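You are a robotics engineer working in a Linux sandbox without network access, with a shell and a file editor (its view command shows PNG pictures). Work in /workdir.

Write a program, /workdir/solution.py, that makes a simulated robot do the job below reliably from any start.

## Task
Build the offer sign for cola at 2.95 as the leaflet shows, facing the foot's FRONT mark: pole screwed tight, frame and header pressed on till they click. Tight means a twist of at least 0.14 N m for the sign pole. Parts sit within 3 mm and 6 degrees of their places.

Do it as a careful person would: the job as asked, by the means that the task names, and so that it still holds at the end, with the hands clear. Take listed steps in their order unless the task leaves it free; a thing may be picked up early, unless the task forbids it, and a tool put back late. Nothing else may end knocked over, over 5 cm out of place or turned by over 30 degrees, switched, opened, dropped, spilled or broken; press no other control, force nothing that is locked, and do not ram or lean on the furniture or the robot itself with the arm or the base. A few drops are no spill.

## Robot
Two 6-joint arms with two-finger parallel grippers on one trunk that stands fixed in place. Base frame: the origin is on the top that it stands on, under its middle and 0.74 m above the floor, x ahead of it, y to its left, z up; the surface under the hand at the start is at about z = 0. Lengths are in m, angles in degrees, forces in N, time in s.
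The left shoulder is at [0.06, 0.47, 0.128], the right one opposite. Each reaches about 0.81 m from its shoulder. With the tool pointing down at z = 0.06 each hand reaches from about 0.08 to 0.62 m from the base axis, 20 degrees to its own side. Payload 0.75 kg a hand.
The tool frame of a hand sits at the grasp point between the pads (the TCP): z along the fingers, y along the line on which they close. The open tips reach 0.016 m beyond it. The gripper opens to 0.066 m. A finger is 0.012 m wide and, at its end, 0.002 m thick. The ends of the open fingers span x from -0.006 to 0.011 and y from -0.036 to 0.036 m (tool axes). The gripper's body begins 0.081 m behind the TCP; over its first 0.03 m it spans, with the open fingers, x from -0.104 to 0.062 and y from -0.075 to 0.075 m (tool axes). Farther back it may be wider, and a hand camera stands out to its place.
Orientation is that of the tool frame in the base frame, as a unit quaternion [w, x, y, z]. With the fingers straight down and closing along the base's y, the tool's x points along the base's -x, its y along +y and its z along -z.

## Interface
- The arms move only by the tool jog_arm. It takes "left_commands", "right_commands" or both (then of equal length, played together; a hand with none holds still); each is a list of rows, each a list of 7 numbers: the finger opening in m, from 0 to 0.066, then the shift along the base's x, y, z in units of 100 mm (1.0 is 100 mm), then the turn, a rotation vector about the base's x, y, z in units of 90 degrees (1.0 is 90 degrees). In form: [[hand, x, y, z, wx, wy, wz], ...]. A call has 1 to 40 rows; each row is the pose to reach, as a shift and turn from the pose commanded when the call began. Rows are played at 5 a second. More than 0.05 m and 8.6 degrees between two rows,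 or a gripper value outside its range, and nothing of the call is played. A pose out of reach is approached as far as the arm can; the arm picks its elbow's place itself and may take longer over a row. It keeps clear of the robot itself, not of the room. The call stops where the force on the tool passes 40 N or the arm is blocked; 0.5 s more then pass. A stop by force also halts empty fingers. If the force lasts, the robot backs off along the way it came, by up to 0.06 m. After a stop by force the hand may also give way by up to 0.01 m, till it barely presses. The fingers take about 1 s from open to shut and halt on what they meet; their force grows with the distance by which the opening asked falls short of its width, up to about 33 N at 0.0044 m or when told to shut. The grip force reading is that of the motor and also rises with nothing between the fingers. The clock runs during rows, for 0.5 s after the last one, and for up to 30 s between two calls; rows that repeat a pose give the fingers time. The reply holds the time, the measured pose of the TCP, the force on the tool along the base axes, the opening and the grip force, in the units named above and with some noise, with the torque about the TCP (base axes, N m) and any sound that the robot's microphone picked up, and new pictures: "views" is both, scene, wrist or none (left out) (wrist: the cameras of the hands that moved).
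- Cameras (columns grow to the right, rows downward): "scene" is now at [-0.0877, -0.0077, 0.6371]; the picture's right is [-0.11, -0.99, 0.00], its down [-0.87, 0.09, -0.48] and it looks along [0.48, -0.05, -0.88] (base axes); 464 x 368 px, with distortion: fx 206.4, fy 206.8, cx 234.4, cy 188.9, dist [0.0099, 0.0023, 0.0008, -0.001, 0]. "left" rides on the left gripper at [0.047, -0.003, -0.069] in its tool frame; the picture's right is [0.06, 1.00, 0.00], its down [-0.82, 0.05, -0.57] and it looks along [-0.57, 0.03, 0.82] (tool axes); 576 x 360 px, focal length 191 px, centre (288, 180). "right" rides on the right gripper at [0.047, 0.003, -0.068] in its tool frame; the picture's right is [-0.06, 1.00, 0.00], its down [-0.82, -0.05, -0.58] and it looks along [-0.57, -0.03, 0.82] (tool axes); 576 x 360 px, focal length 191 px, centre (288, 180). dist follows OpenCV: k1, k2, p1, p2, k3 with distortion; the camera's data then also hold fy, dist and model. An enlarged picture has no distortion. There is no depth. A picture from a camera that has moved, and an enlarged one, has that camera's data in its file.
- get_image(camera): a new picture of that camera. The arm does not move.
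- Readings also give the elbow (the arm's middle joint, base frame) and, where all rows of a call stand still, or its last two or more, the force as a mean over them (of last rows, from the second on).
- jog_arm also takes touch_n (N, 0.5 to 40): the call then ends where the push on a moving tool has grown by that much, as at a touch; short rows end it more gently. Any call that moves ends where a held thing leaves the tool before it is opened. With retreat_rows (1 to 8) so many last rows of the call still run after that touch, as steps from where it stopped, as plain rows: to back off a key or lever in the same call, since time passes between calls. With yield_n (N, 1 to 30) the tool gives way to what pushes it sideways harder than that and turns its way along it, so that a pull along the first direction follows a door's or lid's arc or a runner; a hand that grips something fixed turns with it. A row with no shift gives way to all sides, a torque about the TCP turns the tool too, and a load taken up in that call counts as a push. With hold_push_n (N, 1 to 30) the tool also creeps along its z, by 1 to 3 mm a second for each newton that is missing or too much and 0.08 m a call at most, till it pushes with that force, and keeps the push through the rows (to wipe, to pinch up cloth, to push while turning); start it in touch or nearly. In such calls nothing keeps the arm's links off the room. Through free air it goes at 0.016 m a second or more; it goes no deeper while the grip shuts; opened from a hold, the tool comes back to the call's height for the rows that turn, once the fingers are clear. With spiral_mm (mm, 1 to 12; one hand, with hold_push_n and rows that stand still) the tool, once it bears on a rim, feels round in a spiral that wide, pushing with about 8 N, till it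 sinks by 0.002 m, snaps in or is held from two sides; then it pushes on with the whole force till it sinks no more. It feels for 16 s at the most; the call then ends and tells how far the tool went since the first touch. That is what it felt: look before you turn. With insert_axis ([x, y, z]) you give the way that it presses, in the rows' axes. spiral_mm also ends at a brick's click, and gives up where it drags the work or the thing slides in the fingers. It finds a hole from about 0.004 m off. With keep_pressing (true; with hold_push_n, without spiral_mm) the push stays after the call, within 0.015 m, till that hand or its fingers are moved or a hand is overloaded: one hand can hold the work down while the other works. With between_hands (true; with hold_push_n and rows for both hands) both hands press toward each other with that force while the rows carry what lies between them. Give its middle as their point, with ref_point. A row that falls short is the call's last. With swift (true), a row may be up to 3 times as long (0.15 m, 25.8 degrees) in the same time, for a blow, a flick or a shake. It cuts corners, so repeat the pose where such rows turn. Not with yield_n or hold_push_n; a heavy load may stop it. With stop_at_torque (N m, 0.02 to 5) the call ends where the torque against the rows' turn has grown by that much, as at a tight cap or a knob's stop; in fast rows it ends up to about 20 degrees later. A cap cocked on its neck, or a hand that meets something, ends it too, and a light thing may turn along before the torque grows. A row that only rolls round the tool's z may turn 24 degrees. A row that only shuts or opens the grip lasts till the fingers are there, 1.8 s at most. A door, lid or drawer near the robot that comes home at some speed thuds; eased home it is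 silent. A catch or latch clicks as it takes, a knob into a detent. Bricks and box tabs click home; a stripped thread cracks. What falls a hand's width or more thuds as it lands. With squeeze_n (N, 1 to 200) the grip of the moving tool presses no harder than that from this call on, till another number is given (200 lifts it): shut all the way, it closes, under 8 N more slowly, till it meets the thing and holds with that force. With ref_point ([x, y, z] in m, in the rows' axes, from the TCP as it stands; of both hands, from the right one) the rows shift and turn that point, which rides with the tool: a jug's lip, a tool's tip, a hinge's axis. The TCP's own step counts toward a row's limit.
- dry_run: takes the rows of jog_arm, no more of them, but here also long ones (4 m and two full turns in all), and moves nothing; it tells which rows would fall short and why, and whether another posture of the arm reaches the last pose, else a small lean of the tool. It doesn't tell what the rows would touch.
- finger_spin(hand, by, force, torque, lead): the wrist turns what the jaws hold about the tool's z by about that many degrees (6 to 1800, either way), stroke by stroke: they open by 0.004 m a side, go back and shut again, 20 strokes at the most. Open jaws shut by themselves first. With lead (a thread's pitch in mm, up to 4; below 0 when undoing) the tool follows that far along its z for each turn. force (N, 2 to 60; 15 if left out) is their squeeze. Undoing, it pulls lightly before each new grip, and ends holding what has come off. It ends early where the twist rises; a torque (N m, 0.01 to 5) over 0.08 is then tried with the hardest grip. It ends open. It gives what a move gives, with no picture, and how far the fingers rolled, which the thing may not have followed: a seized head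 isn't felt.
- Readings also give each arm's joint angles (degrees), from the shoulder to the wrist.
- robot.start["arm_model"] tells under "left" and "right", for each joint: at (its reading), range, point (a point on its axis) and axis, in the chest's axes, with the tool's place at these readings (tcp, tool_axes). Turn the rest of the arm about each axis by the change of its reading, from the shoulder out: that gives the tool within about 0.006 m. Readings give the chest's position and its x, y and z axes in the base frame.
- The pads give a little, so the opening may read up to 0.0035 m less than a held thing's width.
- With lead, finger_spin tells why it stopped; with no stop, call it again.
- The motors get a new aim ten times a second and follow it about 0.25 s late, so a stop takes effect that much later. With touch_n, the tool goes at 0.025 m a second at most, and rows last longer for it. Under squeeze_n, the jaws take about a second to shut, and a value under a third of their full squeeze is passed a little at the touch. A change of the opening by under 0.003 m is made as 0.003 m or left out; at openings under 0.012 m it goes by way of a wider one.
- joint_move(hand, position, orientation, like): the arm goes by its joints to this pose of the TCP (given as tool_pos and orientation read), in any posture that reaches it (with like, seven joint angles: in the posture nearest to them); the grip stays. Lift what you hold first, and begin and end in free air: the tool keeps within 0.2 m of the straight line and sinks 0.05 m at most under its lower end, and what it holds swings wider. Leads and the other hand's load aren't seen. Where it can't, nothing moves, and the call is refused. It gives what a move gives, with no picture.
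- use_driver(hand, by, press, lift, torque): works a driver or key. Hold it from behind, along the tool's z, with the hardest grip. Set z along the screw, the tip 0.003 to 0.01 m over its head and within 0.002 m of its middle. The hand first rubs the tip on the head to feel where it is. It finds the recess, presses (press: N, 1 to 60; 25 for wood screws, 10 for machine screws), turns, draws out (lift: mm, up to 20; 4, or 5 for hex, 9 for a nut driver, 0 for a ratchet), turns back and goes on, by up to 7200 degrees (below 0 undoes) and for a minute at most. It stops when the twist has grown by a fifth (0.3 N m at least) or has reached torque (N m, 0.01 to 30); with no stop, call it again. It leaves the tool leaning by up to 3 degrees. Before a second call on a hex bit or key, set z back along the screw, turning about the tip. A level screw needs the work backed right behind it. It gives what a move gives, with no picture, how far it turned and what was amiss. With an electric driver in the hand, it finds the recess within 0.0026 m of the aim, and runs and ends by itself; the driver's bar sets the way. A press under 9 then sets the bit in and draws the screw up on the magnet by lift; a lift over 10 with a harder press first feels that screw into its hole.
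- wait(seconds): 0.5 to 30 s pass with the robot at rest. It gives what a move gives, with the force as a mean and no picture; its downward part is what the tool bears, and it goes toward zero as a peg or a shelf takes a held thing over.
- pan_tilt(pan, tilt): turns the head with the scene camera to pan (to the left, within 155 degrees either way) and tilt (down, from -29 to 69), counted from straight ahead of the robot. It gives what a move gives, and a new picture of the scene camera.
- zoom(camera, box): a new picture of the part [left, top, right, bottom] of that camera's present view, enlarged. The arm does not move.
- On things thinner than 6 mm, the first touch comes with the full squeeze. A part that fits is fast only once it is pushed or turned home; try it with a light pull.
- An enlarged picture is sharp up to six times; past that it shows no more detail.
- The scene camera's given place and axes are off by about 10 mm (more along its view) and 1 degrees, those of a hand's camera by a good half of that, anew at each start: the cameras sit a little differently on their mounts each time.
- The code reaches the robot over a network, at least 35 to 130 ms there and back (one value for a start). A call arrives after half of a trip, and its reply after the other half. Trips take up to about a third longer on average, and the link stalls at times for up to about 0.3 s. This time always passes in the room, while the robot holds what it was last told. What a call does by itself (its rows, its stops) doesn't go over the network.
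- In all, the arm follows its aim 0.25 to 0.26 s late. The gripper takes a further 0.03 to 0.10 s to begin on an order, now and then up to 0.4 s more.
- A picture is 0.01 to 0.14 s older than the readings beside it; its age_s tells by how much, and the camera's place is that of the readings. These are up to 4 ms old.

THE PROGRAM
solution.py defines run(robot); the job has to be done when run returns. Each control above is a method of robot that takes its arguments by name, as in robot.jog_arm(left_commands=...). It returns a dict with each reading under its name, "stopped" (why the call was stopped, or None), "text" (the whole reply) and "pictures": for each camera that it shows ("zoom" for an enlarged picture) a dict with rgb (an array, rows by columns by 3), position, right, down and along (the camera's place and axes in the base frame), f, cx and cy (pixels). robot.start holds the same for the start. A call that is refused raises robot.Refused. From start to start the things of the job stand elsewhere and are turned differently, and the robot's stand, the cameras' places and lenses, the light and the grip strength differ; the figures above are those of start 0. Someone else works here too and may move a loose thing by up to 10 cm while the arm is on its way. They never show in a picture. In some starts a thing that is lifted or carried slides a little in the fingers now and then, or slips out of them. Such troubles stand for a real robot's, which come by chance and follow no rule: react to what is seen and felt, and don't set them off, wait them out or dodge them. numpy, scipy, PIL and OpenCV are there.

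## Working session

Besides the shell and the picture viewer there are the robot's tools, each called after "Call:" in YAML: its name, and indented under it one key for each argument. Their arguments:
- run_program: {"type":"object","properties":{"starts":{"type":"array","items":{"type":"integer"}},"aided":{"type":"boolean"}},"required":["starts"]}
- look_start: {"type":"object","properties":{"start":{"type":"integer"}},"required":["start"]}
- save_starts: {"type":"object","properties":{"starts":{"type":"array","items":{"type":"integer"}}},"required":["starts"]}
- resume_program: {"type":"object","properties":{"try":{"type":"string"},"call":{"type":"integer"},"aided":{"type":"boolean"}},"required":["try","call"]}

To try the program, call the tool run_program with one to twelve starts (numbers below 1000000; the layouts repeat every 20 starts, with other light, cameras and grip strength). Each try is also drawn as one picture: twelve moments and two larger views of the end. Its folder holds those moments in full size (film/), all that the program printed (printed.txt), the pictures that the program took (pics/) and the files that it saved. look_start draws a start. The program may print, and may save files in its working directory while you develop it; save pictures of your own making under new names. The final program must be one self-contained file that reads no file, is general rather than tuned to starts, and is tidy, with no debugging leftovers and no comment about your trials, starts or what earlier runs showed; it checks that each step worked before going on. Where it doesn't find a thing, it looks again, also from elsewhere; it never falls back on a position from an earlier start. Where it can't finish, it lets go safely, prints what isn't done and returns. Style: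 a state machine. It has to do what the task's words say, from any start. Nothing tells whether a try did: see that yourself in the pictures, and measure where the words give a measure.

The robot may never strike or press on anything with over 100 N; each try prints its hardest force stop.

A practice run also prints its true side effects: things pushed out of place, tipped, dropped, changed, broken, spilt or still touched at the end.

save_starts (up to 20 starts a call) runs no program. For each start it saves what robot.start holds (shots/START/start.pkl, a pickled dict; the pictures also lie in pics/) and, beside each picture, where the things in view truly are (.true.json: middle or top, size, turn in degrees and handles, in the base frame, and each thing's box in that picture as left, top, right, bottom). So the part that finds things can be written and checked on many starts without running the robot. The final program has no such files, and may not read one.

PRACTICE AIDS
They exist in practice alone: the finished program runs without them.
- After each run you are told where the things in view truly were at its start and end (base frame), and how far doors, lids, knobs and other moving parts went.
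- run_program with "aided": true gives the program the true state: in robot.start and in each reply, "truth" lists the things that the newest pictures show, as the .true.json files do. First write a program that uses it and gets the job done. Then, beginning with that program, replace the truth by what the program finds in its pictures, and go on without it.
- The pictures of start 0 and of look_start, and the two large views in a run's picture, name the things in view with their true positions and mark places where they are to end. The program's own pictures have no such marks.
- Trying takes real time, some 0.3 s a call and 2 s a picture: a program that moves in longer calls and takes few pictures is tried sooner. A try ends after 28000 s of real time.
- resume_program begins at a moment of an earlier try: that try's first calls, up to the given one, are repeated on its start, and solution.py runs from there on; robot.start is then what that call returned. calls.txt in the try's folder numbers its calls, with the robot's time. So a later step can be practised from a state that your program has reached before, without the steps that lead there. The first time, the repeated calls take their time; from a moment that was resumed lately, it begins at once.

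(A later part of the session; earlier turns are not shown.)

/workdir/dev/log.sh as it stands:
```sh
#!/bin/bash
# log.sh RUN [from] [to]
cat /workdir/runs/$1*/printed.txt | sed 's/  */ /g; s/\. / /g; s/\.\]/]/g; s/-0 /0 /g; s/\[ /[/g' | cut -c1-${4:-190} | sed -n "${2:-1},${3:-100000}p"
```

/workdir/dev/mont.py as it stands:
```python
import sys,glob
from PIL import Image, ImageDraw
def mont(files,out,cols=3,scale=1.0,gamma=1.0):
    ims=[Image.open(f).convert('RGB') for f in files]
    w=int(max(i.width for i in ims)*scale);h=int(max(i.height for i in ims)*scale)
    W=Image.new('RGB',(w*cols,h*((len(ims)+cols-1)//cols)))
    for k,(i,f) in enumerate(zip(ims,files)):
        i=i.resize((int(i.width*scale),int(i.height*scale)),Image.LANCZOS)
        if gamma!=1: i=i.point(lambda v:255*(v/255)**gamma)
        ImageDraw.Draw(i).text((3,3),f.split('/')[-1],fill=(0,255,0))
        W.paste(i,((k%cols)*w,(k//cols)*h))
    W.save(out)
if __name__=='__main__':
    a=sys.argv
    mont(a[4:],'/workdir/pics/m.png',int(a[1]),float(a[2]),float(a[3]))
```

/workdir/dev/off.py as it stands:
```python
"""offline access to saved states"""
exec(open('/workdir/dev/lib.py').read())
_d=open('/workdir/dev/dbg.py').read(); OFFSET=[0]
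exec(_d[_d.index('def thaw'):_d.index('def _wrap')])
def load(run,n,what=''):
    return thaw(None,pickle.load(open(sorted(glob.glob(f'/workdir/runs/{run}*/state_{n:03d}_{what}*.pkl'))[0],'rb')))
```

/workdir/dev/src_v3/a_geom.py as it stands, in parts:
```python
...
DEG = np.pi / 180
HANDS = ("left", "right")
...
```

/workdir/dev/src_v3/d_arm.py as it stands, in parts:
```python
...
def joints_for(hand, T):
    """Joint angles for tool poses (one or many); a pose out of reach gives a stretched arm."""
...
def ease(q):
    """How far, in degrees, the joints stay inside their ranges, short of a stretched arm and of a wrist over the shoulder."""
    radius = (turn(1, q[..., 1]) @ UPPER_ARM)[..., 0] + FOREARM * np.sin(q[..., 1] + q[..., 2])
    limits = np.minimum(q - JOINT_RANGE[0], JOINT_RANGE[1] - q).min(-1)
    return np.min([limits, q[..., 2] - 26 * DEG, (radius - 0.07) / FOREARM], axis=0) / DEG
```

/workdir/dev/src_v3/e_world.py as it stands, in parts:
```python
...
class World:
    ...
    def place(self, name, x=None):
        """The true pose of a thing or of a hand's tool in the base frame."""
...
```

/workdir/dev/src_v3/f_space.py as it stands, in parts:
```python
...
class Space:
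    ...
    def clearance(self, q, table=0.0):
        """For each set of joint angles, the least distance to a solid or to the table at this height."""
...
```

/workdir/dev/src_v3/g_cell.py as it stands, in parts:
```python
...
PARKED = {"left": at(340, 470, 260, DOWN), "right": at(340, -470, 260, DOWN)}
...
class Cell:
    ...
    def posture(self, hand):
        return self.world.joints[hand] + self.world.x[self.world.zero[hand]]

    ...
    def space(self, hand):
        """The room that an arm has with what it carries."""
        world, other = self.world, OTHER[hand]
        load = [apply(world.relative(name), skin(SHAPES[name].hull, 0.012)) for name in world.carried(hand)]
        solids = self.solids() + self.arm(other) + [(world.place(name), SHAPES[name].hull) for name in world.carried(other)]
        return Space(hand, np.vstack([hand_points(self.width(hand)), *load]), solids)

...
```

View /workdir/runs/024_start29/film.png

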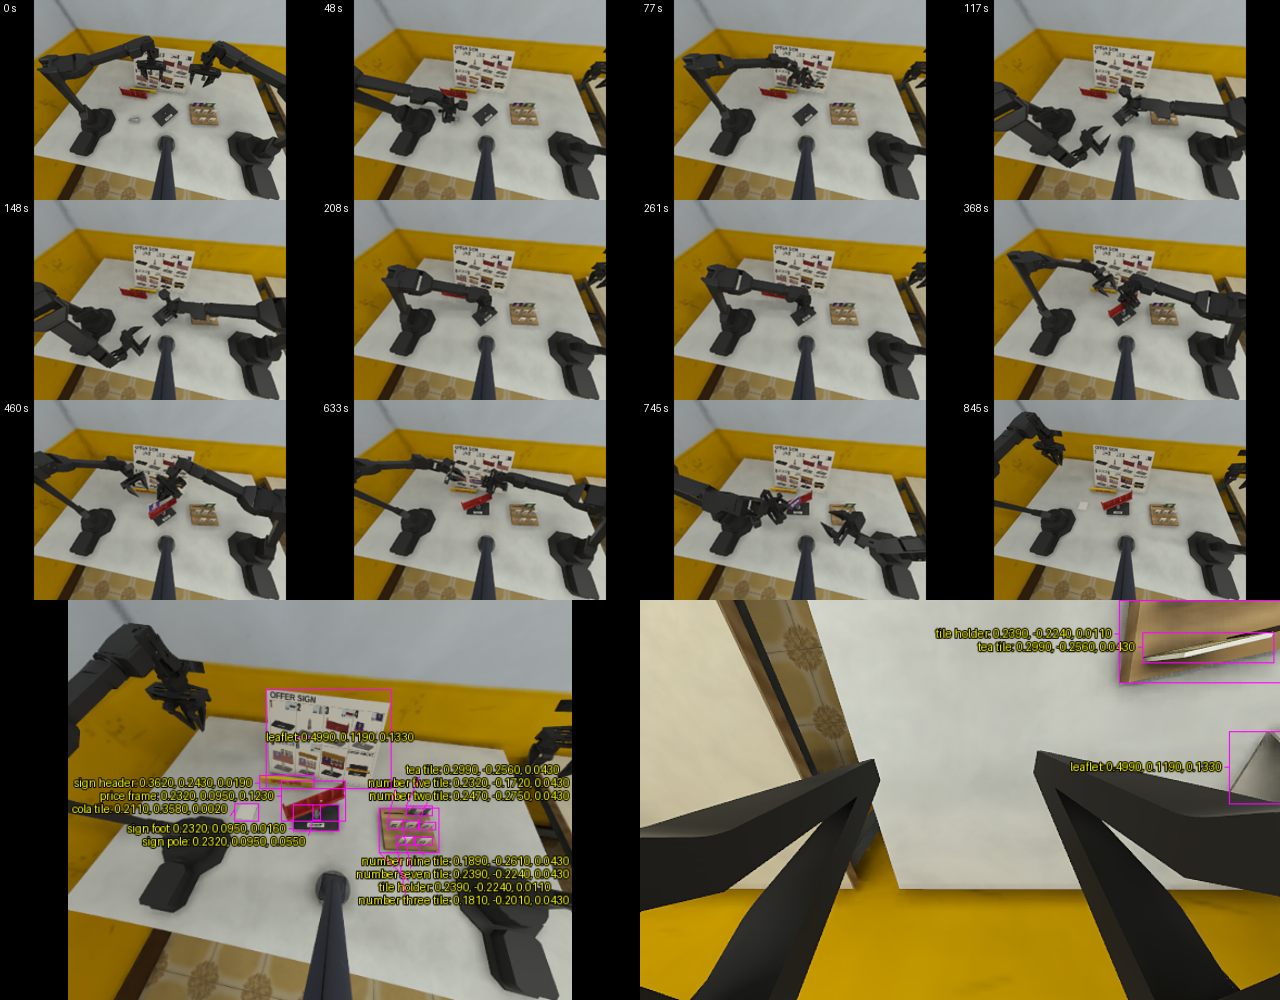

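```bash
cd /workdir; dev/log.sh 024_start29 161 312 | grep -v "sees foot: q 0.9\|frame on foot.*-0\.[0-9]\]" | cut -c1-170
```

```text
== pick cola #218 t=417.9 cpu=85 right pad [26 0 59] z [-0.5 0 -0.9] x [-0.9 0 0.5] open 24
 #221 right sees holder: q 0.90 off [-0.6 -1.3 0.2 -0.1 0.1 -0.8] chi 0 
 #221 right sees cola: q 0.84 off [0 0 -0.2 -0.1 -0.3 0 ] chi 0 
 #223 right sees cola: q 0.64 off [0 -0.2 -0.5 -0.1 0.1 -0.1] chi 1 
 there? False [4.9 2.8 -36.9 -0.9 0.2 -0.4]
 #226 arrive right: [5.5 3 -7.7] [-1.8 1.6 0.2] [-0.9 -0.9 -0.5 0.1 -0.1 0.1]
 #227 right sees cola: q 0.84 off [-0.2 0.2 0.3 0 0.1 0 ] chi 0 
 there? False [-0.7 -2.1 0.1 0 -0.1 -0.1]
 #228 arrive right: [0.1 0 0 0.3 -0.1 -0.3]
 #229 right sees cola: q 0.65 off [0.1 -0.1 -0.1 0 0 0 ] chi 0 
 there? True [-0.1 -1.2 0.4 0.3 0 -0.3]
 #231 right shut on 2.7 force 32.7
 #233 right sees cola: q 0.83 off [0.9 -3.9 -6.7 -4.5 -1.6 0.2] chi 5 
== mount cola #233 t=441.2 cpu=87 right pad [27.2 0.3 63.5] z [-0.6 0 -0.8] x [-0.8 0 0.6] open 24
 #238 right sees frame: q 0.87 off [-0.1 -0.1 -0.5 0.1 -0.1 0.1] chi 0 
 #238 right sees cola: q 0.84 off [1.1 -1.8 -2 -1.3 -1 0.2] chi 2 
 #240 left sees foot: q 0.00 off [0 0 0 0 0 0] chi 0 REJECTED
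 #240 left sees frame: q 0.86 off [0.4 -0.1 0.2 -0.1 0.2 -0.4] chi 1 
 #240 left sees cola: q 0.35 off [-0.7 0.6 -1.7 0.4 0.5 -0.1] chi 6 REJECTED
 #240 MISPLACED [0.6 2.4 69.1 -0.6 -1.7 1.2] in hand [-9.6 0.1 4 -0.3 -6.3 -0.6]
 #244 arrive right: [-3.5 0.4 -12 ] [0.7 -0.5 -10.8] [0.3 -0.4 -5.7] [0.6 0.5 5.7 0.3 -0.1 0.2]
 #245 arrive right: [-0.3 -0.1 2.9 0.4 0.1 -0.2]
 #247 right sees frame: q 0.84 off [-0.1 0 -0.3 0 0 -0.1] chi 0 
 #247 right sees cola: q 0.82 off [0.8 -1.1 -0.8 -0.5 -0.4 0.2] chi 1 
 #249 left sees frame: q 0.86 off [0.1 0 0 -0.2 0 0 ] chi 1 
 #249 left sees cola: q 0.24 off [0 -0.1 2.1 -0.1 -0.1 0 ] chi 5 REJECTED
 #249 MISPLACED [0.7 -0.5 51.2 0.4 -0.4 0.1] in hand [-11.1 -0.1 3.9 -0.1 -7 -0.6]
 there? True [0.7 -0.5 2.2 0.4 -0.4 0.1]
 #250 push -8: off [10.2 -7 -3.9 -0.9 -0.7 -0.4] F [3.5, -1.1, 7.0]
 #252 right sees frame: q 0.66 off [0.1 0 -0.1 0 0.1 -0.3] chi 1 
 #252 right sees cola: q 0.70 off [-2.5 1.4 1.8 2 2.3 1.1] chi 6 
 #254 left sees frame: q 0.82 off [-0.3 -0.1 0 -0.1 -0.1 0 ] chi 2 
 #254 left sees cola: q 0.06 off [-0.4 0.4 -0.3 0.1 0.1 0 ] chi 1 REJECTED
 #254 MISPLACED [10.5 0 28 -0.2 1.9 1.2] in hand [-7.8 -0.8 3.9 0.6 -3.9 -1.5]
 #259 arrive right: [0.4 0 4.4] [-0.1 1.2 3.7] [-0.6 -1.3 -1.5] [-1.5 -0.3 1.2 0.1 0.1 0 ]
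 #261 right sees frame: q 0.86 off [0 0 -0.2 0 0 0 ] chi 0 
 #261 right sees cola: q 0.71 off [-3.1 4.4 3.8 3.8 3 -0.5] chi 5 
 #263 left sees frame: q 0.85 off [-0.1 -0.1 -0.1 0 0.1 0 ] chi 1 
 #263 left sees cola: q 0.24 off [3.1 -3 0.2 -2.6 -2.6 0.1] chi 7 REJECTED
 #263 MISPLACED [-6.6 0.4 52.8 0.7 4.8 -0.4] in hand [-1.2 0 3.5 -0.2 0.9 -1.4]
 there? False [-6.6 0.4 3.8 0.7 4.8 -0.4]
 #267 arrive right: [0.4 -1.2 -7.7] [0.5 0.9 -1.6] [-0.3 -0.8 -2.7] [-0.8 -0.5 -0.8 -0.2 0 0 ]
 #269 right sees frame: q 0.81 off [0 0 0 0 0 0.1] chi 0 
 #269 right sees cola: q 0.83 off [-1 1.2 0.7 0.8 0.9 -0.4] chi 1 
 #271 left sees frame: q 0.85 off [0 0 0 0 0.1 0 ] chi 0 
 #271 left sees cola: q 0.43 off [1 -0.9 -4 -0.8 -1 0 ] chi 12 REJECTED
 #271 MISPLACED [-2.6 -0.7 48 -0.2 1.2 -0.3] in hand [0.4 0.1 3.6 -0.3 2.1 -1.1]
 there? False [-2.6 -0.7 -1 -0.2 1.2 -0.3]
 #274 arrive right: [-0.2 -0.2 6.4] [-0.1 0.6 -0.2] [0.3 0 0 0.1 -0.1 0.1]
 #276 right sees frame: q 0.82 off [0.1 0 0.1 0 0 0 ] chi 0 
 #276 right sees cola: q 0.84 off [-2.2 2.2 0.8 1.3 1.4 -0.2] chi 1 
 #278 left sees frame: q 0.85 off [0 0 -0.1 0 0.1 0 ] chi 1 
 #278 left sees cola: q 0.44 off [1.2 -1.2 -5.5 -1.2 -1.5 0.1] chi 22 REJECTED
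 #278 MISPLACED [-3 -0.5 49.5 0 1.9 0 ] in hand [3.5 0.1 4.3 -0.3 4 -0.9]
 there? False [-3 -0.5 0.5 0 1.9 0 ]
 #282 arrive right: [2.6 1.6 -0.6] [0 -2.9 -3.2] [-1.5 -0.6 2.3] [-0.4 1 2.3 0.3 0.1 -0.1]
 #284 right sees frame: q 0.81 off [0 0.1 0 0 0 -0.2] chi 1 
 #284 right sees cola: q 0.86 off [-1.8 1.5 0.1 1.3 1.8 -0.3] chi 1 
 #286 left sees foot: q 0.00 off [0 0 0 0 0 0] chi 0 REJECTED
 #286 left sees frame: q 0.85 off [0.1 -0.2 -0.1 -0.1 -0.1 -0.1] chi 3 
 #286 left sees cola: q 0.29 off [-3.1 3.1 2.5 3.1 3.3 -0.2] chi 10 REJECTED
 #286 MISPLACED [-2.9 0.1 51.1 0.1 2.2 -0.3] in hand [5.6 0 5.2 -0.2 6.2 -0.5]
 there? False [-2.9 0.1 2.1 0.1 2.2 -0.3]
 #287 push -8: off [8.4 -5.7 -1.6 -0.6 -0.3 -0.3] F [2.2, -1.2, 7.4]
 #289 right sees frame: q 0.59 off [0.1 0.1 0 0 0 -0.1] chi 0 
 #289 right sees cola: q 0.72 off [-5.2 4.4 3.1 4.1 4.1 0.8] chi 7 
 #291 left sees foot: q 0.00 off [0 0 0 0 0 0] chi 0 REJECTED
 #291 left sees frame: q 0.82 off [-0.2 -0.1 -0.1 -0.1 -0.1 -0.1] chi 2 
 #291 left sees cola: q 0.11 off [-0.6 0.5 0.4 0.4 0.5 0 ] chi 0 REJECTED
 #291 MISPLACED [3.8 0.3 31.8 -0.1 5.1 0.8] in hand [13 -0.6 4.6 0.1 12 -1.3]
 #295 arrive right: [0.9 -1.3 -10.5] [-1.5 0.5 1.2] [0.1 0.4 -0.1 0.2 0 -0.3]
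 #297 right sees frame: q 0.88 off [0.1 0.1 0 0 0 0 ] chi 0 
 #297 right sees cola: q 0.73 off [-2.1 3.1 1.9 2.7 2.1 -0.7] chi 4 
 #299 left sees foot: q 0.00 off [0 0 0 0 0 0] chi 0 REJECTED
 #299 left sees frame: q 0.87 off [0.1 -0.1 0 0 0 0 ] chi 1 
 #299 left sees cola: q 0.27 off [1.9 -1.9 2.5 -2.2 -2.2 0.1] chi 12 REJECTED
 #299 MISPLACED [-3.6 1.7 50.5 0.6 3.3 -1 ] in hand [17.1 0.1 3.9 -0.5 15.4 -0.8]
 there? False [-3.6 0.7 1.5 0.6 3.3 -1 ]
 #303 arrive right: [1 -0.1 14 ] [-0.9 -1.8 -7.5] [0 0.3 6 ] [-0.8 -0.4 -6.8 -0.6 -0.3 0 ]
 #305 right sees frame: q 0.79 off [0.1 0.2 0.1 0 0 0.1] chi 1 
 #305 right sees cola: q 0.72 off [-3.3 3.3 2.4 3 3.1 -0.4] chi 2 
 #307 left sees foot: q 0.00 off [0 0 0 0 0 0] chi 0 REJECTED
 #307 left sees frame: q 0.83 off [0 -0.1 0 0 0 0 ] chi 0 
 #307 left sees cola: q 0.42 off [3 -3 -1.1 -2.7 -2.8 0.2] chi 8 REJECTED
 #307 MISPLACED [-5.4 -0.2 45.2 -0.7 3.9 -0.4] in hand [22.1 0.1 2.5 -0.5 19.7 -0.5]
 there? False [-5.4 -1.2 -3.8 -0.7 3.9 -0.4]
 #311 arrive right: [4.4 -6 1.5] [7.1 -16.4 -20.8] [8.4 -16.3 -24.5] [7.5 -16.1 -21.9 -3.8 -1.8 -0.4]
 #313 right sees frame: q 0.90 off [-0.1 0.1 0 0 0 0 ] chi 0 
 #313 right sees cola: q 0.87 off [-6.2 6.8 5 5.7 5.8 -0.9] chi 7 
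 #315 left sees foot: q 0.00 off [0 0 0 0 0 0] chi 0 REJECTED
 #315 left sees frame: q 0.85 off [-0.1 -0.1 0 0 0 0 ] chi 0 
 #315 left sees cola: q 0.18 off [0 0 -0.5 0.7 0.7 -0.1] chi 2 REJECTED
 #315 MISPLACED [-2.1 -15.5 31.4 -4.1 6.5 -0.7] in hand [31.7 0.1 -1.8 -0.6 27.9 -0.3]
 there? False [-2.1 -16.5 -17.6 -4.1 6.5 -0.7]
 #319 arrive right: [13.7 -26.8 -43.5] [15.4 -24 -27.6] [15.1 -25.7 -29.1] [16.7 -23.8 -30.9 -3.8 -2.5 -0.1]
 #321 right sees foot: q 0.50 off [0.4 0.3 0.9 0.1 -0.1 -0.1] chi 0 REJECTED
 #321 right sees frame: q 0.49 off [-0.6 -1.5 -0.2 -0.4 0.4 -0.1] chi 3 REJECTED
 #321 right sees cola: q 0.83 off [-2.2 2.3 0.8 1.8 2 -0.4] chi 1 
 #323 left sees foot: q 0.00 off [0 0 0 0 0 0] chi 0 REJECTED
 #323 left sees frame: q 0.85 off [0 0 0 0 0 0] chi 0 
 #323 left sees cola: q 0.95 off [0.2 4 8.5 5 4.1 -1.1] chi 41 
 #323 MISPLACED [10.2 -20 29.4 -3.1 6.9 -1.1] in hand [40 0.2 -5.9 -0.5 36.9 0.2]
 there? False [10.2 -21 -19.6 -3.1 6.9 -1.1]
 #324 jog_arm t=587.3 stopped=None | right hand out of reach, approached as far as the arm can: row 14 (row 14: joint 5 at its end (1 is at the shoulder); short by 0.004 
Setback in mount: it found no way there; nothing moved.
== recover cola #324 t=587.3 cpu=118 
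== survey cola #327 t=600.8 cpu=118 
== hand_over cola #327 t=600.8 cpu=119 left pad [-26 0 14] z [1 0 0] x [0 0 -1] open 24
 #329 right sees cola: q 0.45 off [-0.6 -0.2 1 0.8 -0.3 0.4] chi 1 REJECTED
 #330 right sees cola: q 0.80 off [9 -0.3 -31.1 -26.3 3.2 -7.3] chi 11 
 #333 left sees cola: q 0.54 off [-8.1 9.1 12.6 5 -1.2 0.4] chi 8 
 #335 left sees cola: q 0.57 off [-1.3 -0.6 0 -0.1 -0.2 0.1] chi 3 
 there? False [15.4 -0.2 -24.7 0.7 1.7 -1.8]
 #338 arrive left: [11.6 0.2 1.7] [0 1.3 -2.2] [-0.4 -0.4 0.3 -0.1 -0.1 -0.8]
 #339 left sees cola: q 0.53 off [0.2 -0.1 0 -0.2 0 0.5] chi 5 
 there? True [-1.1 -1 -0.5 0.4 0.1 -0.6]
 #341 left shut on 0.0 force 23.1
Setback in hand_over: the cola is not where it was.
== recover cola #341 t=629.8 cpu=121 
 #345 jog_arm t=639.5 stopped=None | right hand out of reach, approached as far as the arm can: row 7 (row 7: joint 6 at its end (1 is at the shoulder); short by 0.003 m 
Setback in recover: the right arm fell short.
== recover cola #346 t=640.4 cpu=121 
== survey cola #348 t=648.6 cpu=122 
== hand_over cola #348 t=648.6 cpu=122 left pad [-26 0 59] z [0.7 0 -0.7] x [0.7 0 0.7] open 24
```

```bash
cd /workdir/runs/024_start29 && python3 ../../dev/mont.py 2 0.62 1 fit_229_right_cola.jpg fit_233_right_cola.jpg fit_238_right_cola.jpg fit_240_left_cola.jpg fit_247_right_cola.jpg fit_249_left_cola.jpg fit_252_right_cola.jpg fit_254_left_cola.jpg fit_284_right_cola.jpg fit_286_left_cola.jpg fit_313_right_cola.jpg fit_315_left_cola.jpg
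```

```text
(no output)
```

View /workdir/pics/m.png

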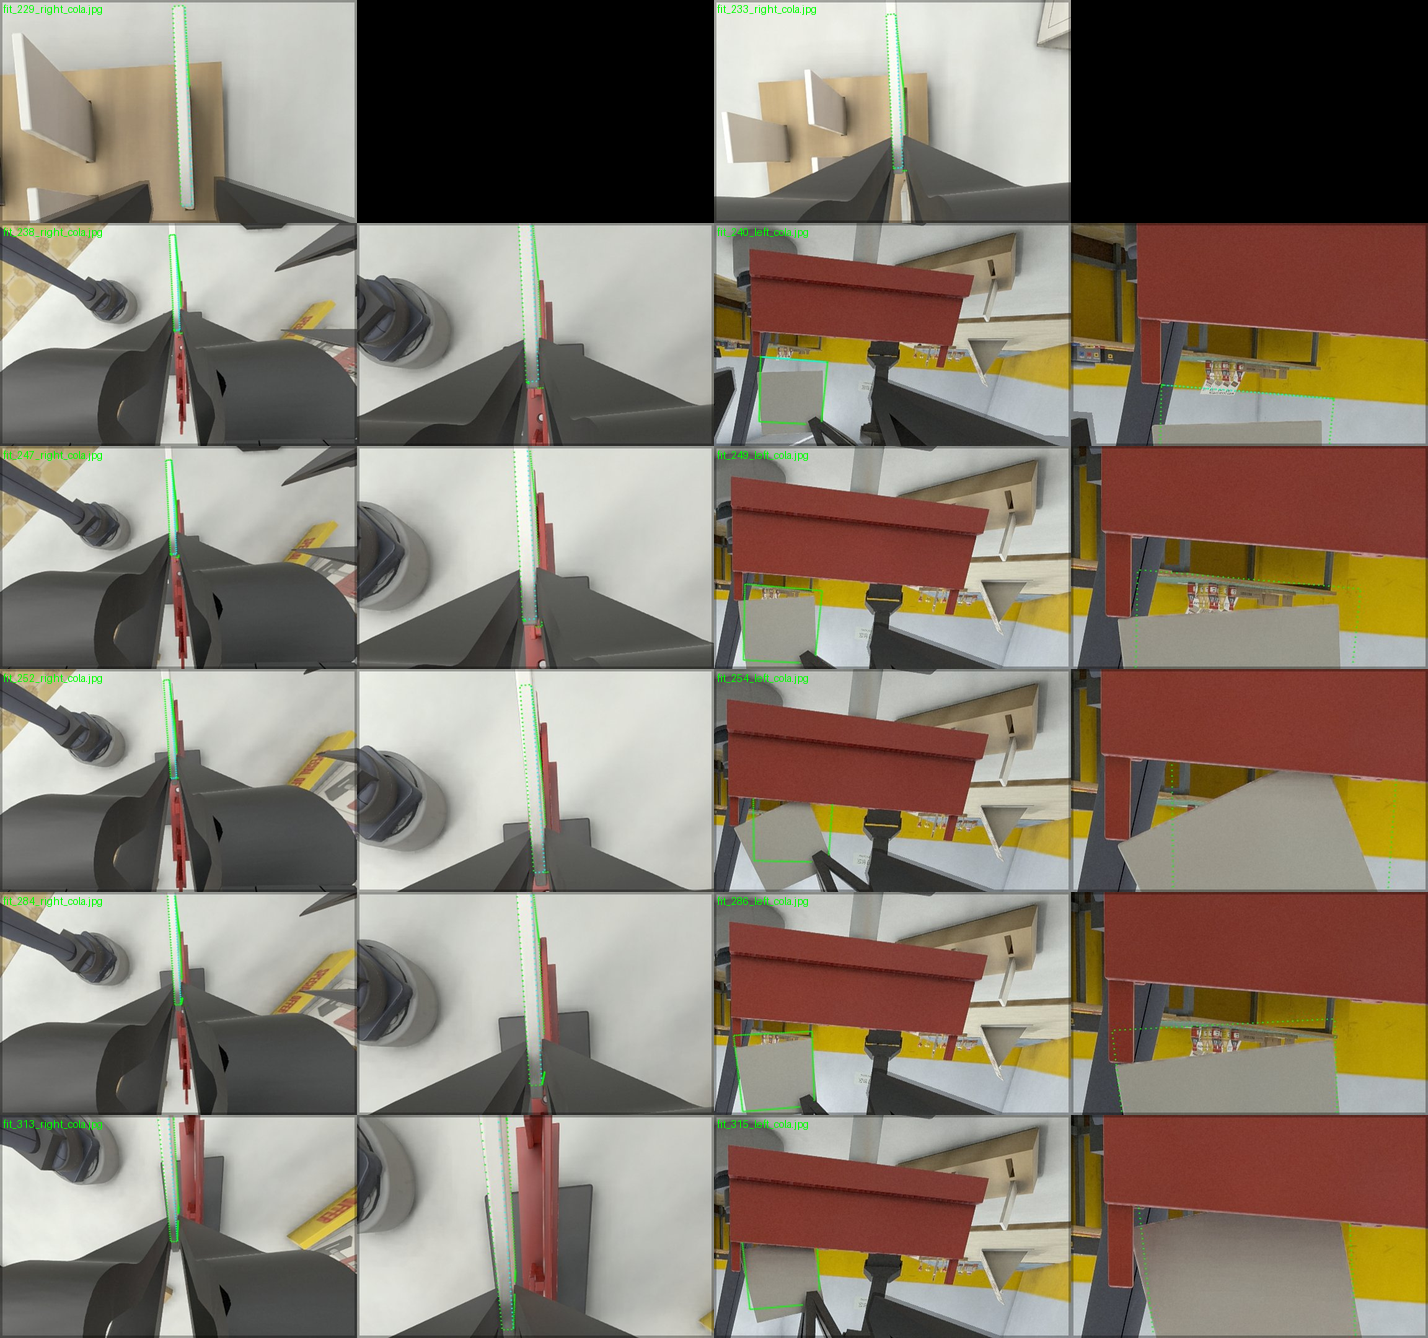

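```bash
cd /workdir; dev/log.sh 024_start36 144 260 | grep -vE "sees foot|frame on foot|sees frame: q 0.[6-9]|there\?" | cut -c1-150; echo ...;  dev/log.sh 024_start36 634 702 | grep -vE "sees foot|frame on foot|sees frame: q 0.[6-9]|there\?" | cut -c1-150
```

```text
== pick cola #193 t=347.4 cpu=70 right pad [-26 0 59] z [0.3 0 -1 ] x [1 0 0.3] open 24
 #196 right sees holder: q 0.86 off [9.5 2.5 0 0.6 -0.2 0.4] chi 2 
 #196 right sees cola: q 0.88 off [0.1 0 -0.6 0.2 0.3 0 ] chi 0 
 #198 right sees cola: q 0.99 off [0 -0.2 -0.4 0 0 0 ] chi 0 
 #200 arrive right: [5.5 0.9 -2.6] [1 0.6 -0.1 -0.2 0.1 -0.1]
 #201 right sees cola: q 0.97 off [-0.1 -0.3 -0.3 -0.1 0 0 ] chi 0 
 #203 right shut on 2.9 force 33.1
 #205 right sees cola: q 0.92 off [0.4 1.3 -0.4 0 0 -0.1] chi 0 
== hand_over cola #205 t=364.7 cpu=72 left pad [26 0 59] z [-0.7 0 -0.7] x [0.7 0 -0.7] open 24
 #207 right sees cola: q 0.61 off [3.1 -1.8 -4 -3.5 -2 -1.9] chi 4 
 #210 left sees cola: q 0.79 off [-0.7 -0.6 3.2 0.2 -0.8 -0.6] chi 1 
 #212 left sees cola: q 0.85 off [-1.5 0.5 0.9 -0.5 -0.4 -0.2] chi 2 
 #214 arrive left: [2.4 -3.9 9.3] [0.3 0 -0.5 0.3 0.4 -0.4]
 #215 left sees cola: q 0.75 off [-0.6 0.2 0.4 -0.1 -0.1 0 ] chi 1 
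 #217 left shut on 2.9 force 32.9
 #220 left sees cola: q 0.78 off [-0.6 1.4 -0.4 1.7 0.7 0.5] chi 1 
== mount cola #221 t=394.9 cpu=75 left pad [26.5 -0.1 58.8] z [-0.7 0 -0.7] x [0.7 0 -0.7] open 24
 #226 left sees cola: q 0.73 off [0 0.1 -0.2 0.1 0.1 0.2] chi 0 
 #228 right sees cola: q 0.78 off [2.6 0.5 -2.1 -0.5 -0.9 0.1] chi 12 
 #228 MISPLACED [-0.2 5.8 84 2.1 0.8 -1.6] in hand [1.1 0.2 -0.1 -0.2 1.1 0.2]
 #232 arrive left: [-4.6 4.1 2.9] [0.6 -0.3 1.5] [0.8 0.8 -0.1] [-0.5 -1.5 -1.2 0.1 0.2 0.3]
 #236 arrive left: [0.4 -0.5 0.6] [0 1.8 0.9] [0.2 -0.7 -2.1] [-0.5 0.6 0.9 -0.2 -0.1 0 ]
 #238 left sees cola: q 0.79 off [-4.8 0.7 -1.7 0.3 3.6 0.4] chi 3 
 #240 right sees cola: q 0.82 off [1.2 -0.4 -2 0.2 0.6 0 ] chi 9 
 #240 MISPLACED [3.6 0.6 46.5 0 -4.2 0.1] in hand [6 -0.1 -1.9 -0.1 5.4 -0.3]
 #244 arrive left: [3 4 8.6] [-1.7 -4.7 -8.6] [-1.5 -1.7 -3.3] [-0.4 -0.8 -0.5 -0.2 0 0.1]
 #246 left sees cola: q 0.75 off [3 0 1.5 -0.2 -2.4 0.5] chi 2 
 #248 right sees cola: q 0.13 off [0.4 -0.1 0 0 -0.2 0 ] chi 0 REJECTED
 #248 MISPLACED [-2.6 -2.9 49.9 -0.4 2.4 1.1] in hand [3 0.5 -0.5 -0.6 3 -0.4]
 #252 arrive left: [1.5 3.5 6.2] [-2.7 -3.2 -6.4] [0.2 -2.4 -2.4] [-0.8 -1.4 -1.2 0 -0.2 0.2]
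 #254 left sees frame: q 0.51 off [-0.1 -1.1 -0.2 0 0 -0.4] chi 3 
 #254 left sees cola: q 0.72 off [3.5 -0.8 2.3 -0.6 -3.1 0 ] chi 2 
 #256 right sees cola: q 0.13 off [1.5 -0.3 0.2 -0.1 -0.6 0 ] chi 2 REJECTED
 #256 MISPLACED [-4 -3 49.8 0 3 0.6] in hand [-1.1 0.4 0.5 -0.6 -0.2 -0.4]
 #260 arrive left: [0.6 3.1 6.1] [-0.9 -3.5 -7.4] [0.3 -1.7 -2.8] [-0.6 2 3.9 0.4 0.8 -0.3]
 #262 left sees frame: q 0.44 off [-0.2 -0.7 -0.3 0 0 -0.3] chi 2 REJECTED
 #262 left sees cola: q 0.70 off [3 0 1.8 0.2 -2.4 -0.1] chi 3 
 #264 right sees frame: q 0.59 off [-0.1 0 -0.1 0.1 0.2 -0.1] chi 4 
 #264 right sees cola: q 0.18 off [-1.4 -0.1 0.2 -0.1 0 0 ] chi 1 REJECTED
 #264 MISPLACED [-2.8 1.4 54.8 -0.3 3.1 -0.4] in hand [-4.5 1 1.3 -0.9 -2.4 0.1]
 #265 push -8: off [-10.2 1.2 -9.8 1.1 1.2 -0.6] F [-5.7, 3.0, 6.8]
 #267 left sees cola: q 0.52 off [2 -0.9 1.6 -0.7 -1.1 0.3] chi 3 
 #269 right sees cola: q 0.04 off [-0.2 0 0.2 0 -0.1 0 ] chi 0 REJECTED
 #269 MISPLACED [10.8 0.2 22.4 -0.1 -0.2 1.7] in hand [-7.1 0.6 1.4 -0.7 -3.6 -0.4]
 #272 arrive left: [0 -0.9 -3.3] [-0.3 0.4 -2.8 0 -0.1 0.3]
 #274 left sees cola: q 0.56 off [-1.7 0.3 -1.3 0.1 1.4 0.3] chi 1 
 #276 right sees cola: q 0.28 off [3.6 -0.7 -2.4 -0.3 -1.5 0.2] chi 11 REJECTED
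 #276 MISPLACED [2.6 0.1 45.1 0.1 -1.6 0.5] in hand [-5 0.4 1.2 -0.8 -2.2 -0.8]
 #280 arrive left: [-0.1 -1.7 -1.1] [0.2 1.2 -0.9] [-0.2 0.7 -0.2] [0.4 0.2 0.4 0.2 -0.1 -0.1]
 #282 left sees cola: q 0.65 off [-0.1 0.1 0.6 -0.2 -0.3 0.1] chi 1 
 #284 right sees cola: q 0.17 off [3 -0.6 -1.4 0 -0.3 0.1] chi 9 REJECTED
 #284 MISPLACED [1.9 0 50.2 0.3 0.3 0.2] in hand [-5.3 0.5 0.7 -0.8 -2.5 -0.9]
 #285 arrive left: [0 -0.2 -0.1 0.1 0.2 0 ]
 #287 left sees cola: q 0.64 off [0.1 -0.3 1 -0.4 -0.5 -0.1] chi 1 
 #289 right sees cola: q 0.17 off [1.9 -0.4 -1.1 0.1 0.2 0.1] chi 6 REJECTED
 #289 MISPLACED [0.8 -0.2 49.7 0.2 0.7 -0.2] in hand [-6.1 0.2 0 -0.6 -3.2 -1 ]
 #293 arrive left: [-0.2 0.6 0 ] [0.6 -0.8 -0.2] [-0.4 1.2 0 ] [0.9 -0.1 0.1 0.2 -0.2 0.1]
 #295 left sees cola: q 0.63 off [-0.3 0 0 -0.1 0.1 0.3] chi 0 
 #297 right sees cola: q 0.18 off [2.7 -0.6 -0.8 -0.1 -0.6 0.1] chi 6 REJECTED
...
== mount cola #611 t=1016.2 cpu=202 left pad [-0.9 0 59.4] z [-0.3 0 -1 ] x [-1 0 0.3] open 24
 #616 left sees cola: q 0.62 off [-4.5 0.6 -1.7 0.7 4.2 -0.5] chi 2 
 #618 right sees cola: q 0.19 off [-1.8 0.3 1.8 0.4 1.5 -0.1] chi 3 REJECTED
 #618 MISPLACED [-11.4 0.1 84.7 1 -0.5 6.1] in hand [-7 1.3 -1.4 -1.4 -5.9 0.4]
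 #622 arrive left: [-14.9 -1.2 2.1] [0.6 -0.4 -3.2] [-1 -0.8 -0.9] [0.1 -0.2 1.5 0.1 -0.2 0.1]
 #626 arrive left: [0.5 -0.2 3.4] [1 -0.5 2 ] [-0.7 -0.2 3.3] [0.7 -0.3 -0.2 0.1 -0.2 -0.2]
 #628 left sees cola: q 0.73 off [-1 0.4 -0.3 0.3 1 -0.1] chi 0 
 #630 right sees cola: q 0.18 off [1.9 -0.6 -0.9 -0.5 -1.3 0 ] chi 1 REJECTED
 #630 MISPLACED [1 -2.4 48.6 0.2 -1.3 -0.2] in hand [-8.1 1.3 -1.5 -1.4 -7 0.5]
 #632 arrive left: [-0.3 -0.6 -1.2] [-0.4 -0.5 -1.4 0 -0.1 0 ]
 #634 left sees cola: q 0.69 off [-0.2 0 -0.5 0.1 0.3 0 ] chi 0 
 #636 right sees cola: q 0.18 off [0 -0.1 -0.4 0 0.1 0 ] chi 0 REJECTED
 #636 MISPLACED [-0.9 -2.1 47.5 -0.1 -0.4 0.1] in hand [-8.5 1.3 -1.1 -1.4 -7.3 0.5]
 #638 arrive left: [-1.6 -0.6 -0.1] [-0.3 -0.2 -0.3 -0.1 0 0.3]
 #640 left sees cola: q 0.71 off [0.4 -0.2 -0.6 -0.1 -0.2 0.1] chi 1 
 #642 right sees cola: q 0.16 off [-0.1 0.1 0.2 0.1 0.2 0 ] chi 0 REJECTED
 #642 MISPLACED [-1 -1.6 48.5 -0.1 0.2 0.4] in hand [-8.3 1.4 -0.4 -1.4 -7.1 0.4]
 #646 arrive left: [-0.7 -0.2 0.1] [0.1 3 11 ] [1.9 -1.4 -5.5] [0.2 -1.3 -6.3 -0.5 -0.4 0.1]
 #648 left sees cola: q 0.76 off [0.6 -0.2 -0.4 -0.2 -0.6 -0.1] chi 0 
 #650 right sees cola: q 0.24 off [0.4 -0.2 0.5 -0.2 -0.3 0 ] chi 1 REJECTED
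 #650 MISPLACED [-0.7 -2.6 42.7 -0.6 0.3 0 ] in hand [-7.9 1.4 0.2 -1.4 -6.4 0.5]
 #651 push -8: off [-2.2 0.7 6.5 -0.4 -0.2 0.2] F [-2.8, 4.0, 15.2]
 #653 left sees cola: q 0.72 off [-1 0.3 0.9 0.2 0.4 0.4] chi 2 
 #655 right sees cola: q 0.09 off [5.5 -1.3 1.2 -1.4 -5.2 0.1] chi 6 REJECTED
 #655 MISPLACED [2.8 -1.3 38.7 0.1 -0.2 0.7] in hand [-8.5 1.4 -1 -1.3 -6.8 0.1]
 #657 push -4: off [-2.6 0.8 18.4 -1.4 -1 -1 ] F [-5.2, 9.3, 23.0]
== check cola #660 t=1091.7 cpu=218 
 #662 left sees cola: q 0.56 off [0.1 -0.2 1 0.2 0.1 -0.2] chi 1 
 #664 right sees cola: q 0.15 off [0.2 0 -0.5 0.1 0.1 0 ] chi 1 REJECTED
 #664 MISPLACED [-0.1 0.2 1.2 -0.2 -0.1 -0.1] [-0.1 0.2 1.2 -0.2 -0.1 -0.1]
```

```bash
cd /workdir; f(){ dev/log.sh $1 $2 $3 | grep -E "push|there\?|REJ|heard" | grep -v "q 0.00" | awk '/there\?/{l=$0;next} /push/{print l; l=""} {print}' | grep -v '^$' | cut -c1-130; }; echo 22; f 024_start22 116 254;  dev/log.sh 024_start22 116 254 | grep -B1 -A6 "push -8" | grep MISPL; echo 26; f 024_start26 121 266; dev/log.sh 024_start26 121 266 | grep -A6 "push -8" | grep MISPL; echo 35; f 024_start35 379 477; dev/log.sh 024_start35 379 477 | grep -A9 "push -8" | grep MISPL; echo 35h;  f 024_start35 505 596; echo 36h; f 024_start36 954 1065 | head -30
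```

```text
22
 there? False [0.5 1.4 -0.1 0 -0.1 0 ]
 #197 push -8: off [-0.6 0.7 11.6 -0.8 -0.2 0.5] F [-0.3, 6.8, 31.9]
 there? False [-0.4 1.2 0.1 0.1 0.2 -0.1]
 #231 push -8: off [-0.2 0.1 12.1 -1.2 -0.1 0.5] F [-0.2, 5.8, 30.7]
 there? True [-0.5 0.3 0.1 0.1 -0.3 0.1]
 #261 push -8: off [0.5 0.3 11.9 -1.3 -0.2 0.3] F [-0.8, 7.6, 29.9]
 there? False [0.6 1.4 0.1 0.1 -0.1 0.1]
 #294 push -8: off [0.7 0 1.1 -0.1 -0.1 0.4] F [1.0, -3.0, 17.4]
 #300 jog_arm t=506.9 stopped=None | heard: snap
 #300 push -14: off [0.8 -0.2 0.6 -0.4 0 0.5] F [0.9, -7.2, 21.9]
 #201 MISPLACED [0.4 1.6 12.6 -0.5 -0.2 0.3] in hand [2.4 0.2 -2.2 -0.5 0.1 -0.4]
 #235 MISPLACED [0 1.4 12.6 -0.5 -0.2 0 ] in hand [2.6 0.2 -2.4 -0.6 1.4 -0.2]
 #265 MISPLACED [0.4 1.7 12.6 -0.6 -0.1 0 ] in hand [2.9 0.2 -2.7 -0.8 2.8 -0.2]
 #298 MISPLACED [0.3 -0.1 1.6 0.2 0.1 0.2] in hand [2.9 0.2 -2.7 -0.7 2.7 -0.2]
26
 there? False [0 1.8 -0.2 -0.1 0 -0.2]
 #200 push -8: off [-0.3 -0.6 9.9 0.7 -0.7 -0.2] F [-6.3, -11.2, 35.4]
 there? False [-0.6 1.3 -0.7 0.6 0 0 ]
 #227 push -8: off [0.2 -0.7 10.8 0.6 -0.7 -0.4] F [-4.8, -10.9, 30.8]
 there? False [-0.2 0.9 -1 0.5 -0.1 -0.1]
 #253 push -8: off [-0.5 -0.2 9.7 0.9 -0.6 -0.3] F [-4.0, -8.0, 29.3]
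 there? False [-0.5 1.4 -0.2 0.5 0.1 -0.1]
 #280 push -8: off [-0.4 0.6 1.5 0.2 0 0.1] F [0.9, 1.6, 16.6]
 #286 jog_arm t=454.3 stopped=None | heard: snap
 #286 push -14: off [-0.3 0.3 0.6 0.1 -0.2 0.2] F [0.2, 2.3, 19.7]
 #204 MISPLACED [0.2 1.7 12.3 -1.7 0.1 0 ] in hand [2.9 -0.2 -4.5 1.3 -5.8 0.2]
 #231 MISPLACED [-0.6 2.1 12.4 0.2 0 -0.6] in hand [3.3 0 -6.2 0.7 -6.7 0.1]
 #257 MISPLACED [-0.1 2.4 12.3 -1.2 0.1 -0.4] in hand [3.6 -0.1 -8.5 1.4 -7.4 0.3]
 #284 MISPLACED [-0.2 -0.2 1.5 -0.1 0.2 0.1] in hand [3.8 -0.1 -8.7 1.7 -7.3 0.3]
35
 there? False [0.1 -1.1 0.4 0.1 -0.5 0.1]
 #430 push -8: off [-0.5 -1.9 11.3 1.3 -0.4 -0.1] F [2.2, 7.9, 12.2]
 there? False [-0.9 -0.9 -4.8 -0.1 0.3 0 ]
 #465 push -8: off [-0.6 -0.3 -12.5 -1.1 0.4 0 ] F [5.5, 16.1, 4.1]
 #471 push -4: off [-0.8 -1.1 0.6 0.4 -0.1 0.2] F [1.2, 3.2, 5.2]
 #434 MISPLACED [-0.6 -0.6 41.7 0.3 -1.5 -0.2] in hand [0.7 0.7 0.6 -0.5 0.9 0.3]
 #469 MISPLACED [-0.1 -0.4 17.7 0 -1.3 0.1] in hand [-3.1 0.7 3.3 -0.4 -3.5 0.4]
35h
 there? False [-0.4 -0.8 0.1 0.4 -0.3 0 ]
 #539 push -8: off [0 -2.2 4.6 0.1 -0.2 0.2] F [-0.4, 0.8, 16.0]
 there? True [-0.4 -0.3 1.9 0.5 -0.4 -0.4]
 #555 push -8: off [1.4 -0.2 1.4 0.3 -0.2 0.1] F [2.7, 8.8, 13.5]
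 #561 push -14: off [1 -0.4 1.3 0.2 -0.2 0.2] F [2.6, 11.2, 18.3]
 #562 jog_arm t=902.5 stopped=None | heard: snap
 #562 push -19: off [0.9 -0.9 0.6 0.2 -0.2 0.3] F [5.0, 18.3, 23.3]
36h
 #935 right sees header: q 0.46 off [3.7 -1.7 3.8 -0.3 0.8 0 ] chi 19 REJECTED
 #952 right sees header: q 0.41 off [1 -0.3 0.9 -0.8 0.2 0.1] chi 5 REJECTED
 #960 right sees header: q 0.40 off [1.6 -0.2 1.9 -0.2 0 0.1] chi 9 REJECTED
 #966 right sees header: q 0.39 off [2 -0.3 2 -0.2 0.3 0.1] chi 10 REJECTED
 there? False [-0.1 -1.4 0.2 0.1 0.2 -0.2]
 #967 push -8: off [-0.7 -0.1 1.6 -0.4 0 0.1] F [0.6, -2.0, 16.2]
 #977 right sees header: q 0.45 off [-0.1 -0.8 -1.1 0.2 -0.6 0 ] chi 9 REJECTED
 #985 right sees header: q 0.42 off [1.6 -0.6 2.2 -1 0.3 0.1] chi 12 REJECTED
 #993 right sees header: q 0.32 off [0.8 -1.4 0.9 -2.2 0 0 ] chi 15 REJECTED
 #999 right sees header: q 0.39 off [2.4 -0.4 2.8 -0.2 0.2 0.1] chi 17 REJECTED
 there? False [-0.3 -1.4 1.7 -0.2 0.1 0.1]
 #1000 push -8: off [-3.4 0 -1.2 0.2 0.1 0.1] F [0.8, -3.7, 12.5]
 #1006 push -14: off [-3.1 0.4 -0.4 -0.1 0.1 0.3] F [0.1, -3.5, 19.2]
 #1007 jog_arm t=1648.7 stopped=None | heard: snap
 #1007 push -19: off [-3.4 0.4 -1.3 0 0.2 0.3] F [1.1, -6.3, 25.0]
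```

```bash
cd /workdir; export OMP_NUM_THREADS=1 OPENBLAS_NUM_THREADS=1; python3 - <<'E'
exec(open('/workdir/dev/off.py').read())
j=load('024_start30',2,'survey'); c=j.cell; w=j.world
for h in HANDS:
    sp=c.space(h); a,b=c.posture(h),joints_for(h,PARKED[h])
    print(h,c.readings[h+'_joint angles'],a/DEG,w.x[w.zero[h]]/DEG,sp.clearance([a,b])*1e3, ease(a),ease(b),w.place(h)[:3,3])
E
dev/log.sh 024_start22 349 420 | grep -E "arrive|Setback|==" | cut -c1-150 | head -20
```

```text
left [64.6, 49.4, 0.0, 14.2, 0.1, 117.4, 64.3] [-64.632  49.514  13.908  -0.02  117.604 -64.311] [0. 0. 0. 0. 0. 0.] [60. 60.] -12.092192272493042 27.905821467435608 [ 0.288 -0.011  0.211]
right [21.6, -14.0, 0.0, 96.2, -0.1, 98.6, 21.4] [ 21.6   -14.218  96.386  -0.214  98.486  21.481] [0. 0. 0. 0. 0. 0.] [60. 60.] 24.514360274645327 27.905821467435608 [ 0.32  -0.368  0.274]
== mount two #387 t=655.1 cpu=161 right pad [-0.4 0 62 ] z [0.3 0 -1 ] x [-1 0 -0.3] open 24
 #398 arrive right: [3.6 -0.7 -17.2] [1 -1 1.2] [-0.2 -0.9 0 ] [0.5 0.3 4.2 0 -0.3 0.2]
 #402 arrive right: [-0.6 1 -0.1] [-0.4 1.1 5.2] [-0.4 -1.3 5.9] [0.9 -1.3 0.9 -0.1 -0.6 -0.1]
 #409 arrive right: [-0.7 0.1 0 ] [-0.1 0.9 0.7] [-0.1 -0.3 -0.9 -0.1 0.1 -0.1]
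 #415 arrive right: [0.8 0.4 1.9] [-0.5 0.1 -1.2 -0.3 0 0 ]
== check two #429 t=756.8 cpu=207 
Setback in choose: the left arm has no free way.
== recover nine #433 t=756.8 cpu=224 
== survey nine #437 t=788.3 cpu=227 
== pick nine #437 t=788.3 cpu=227 right pad [0 0 60] z [0.5 0 -0.9] x [-0.9 0 -0.5] open 24
 #445 arrive right: [-3.8 0.4 -5.8] [-1 0.1 -2.3] [-0.3 1 -0.4 0 -0.2 0.3]
== mount nine #450 t=807.9 cpu=229 right pad [-0.6 0 59.9] z [0.5 0 -0.9] x [-0.9 0 -0.5] open 24
Setback in mount: the left arm has no free way.
== recover nine #452 t=831.6 cpu=269 
== survey nine #454 t=865.6 cpu=270 
== mount nine #454 t=865.6 cpu=270 right pad [-0.6 0 59.9] z [0.5 0 -0.9] x [-0.9 0 -0.5] open 24
```

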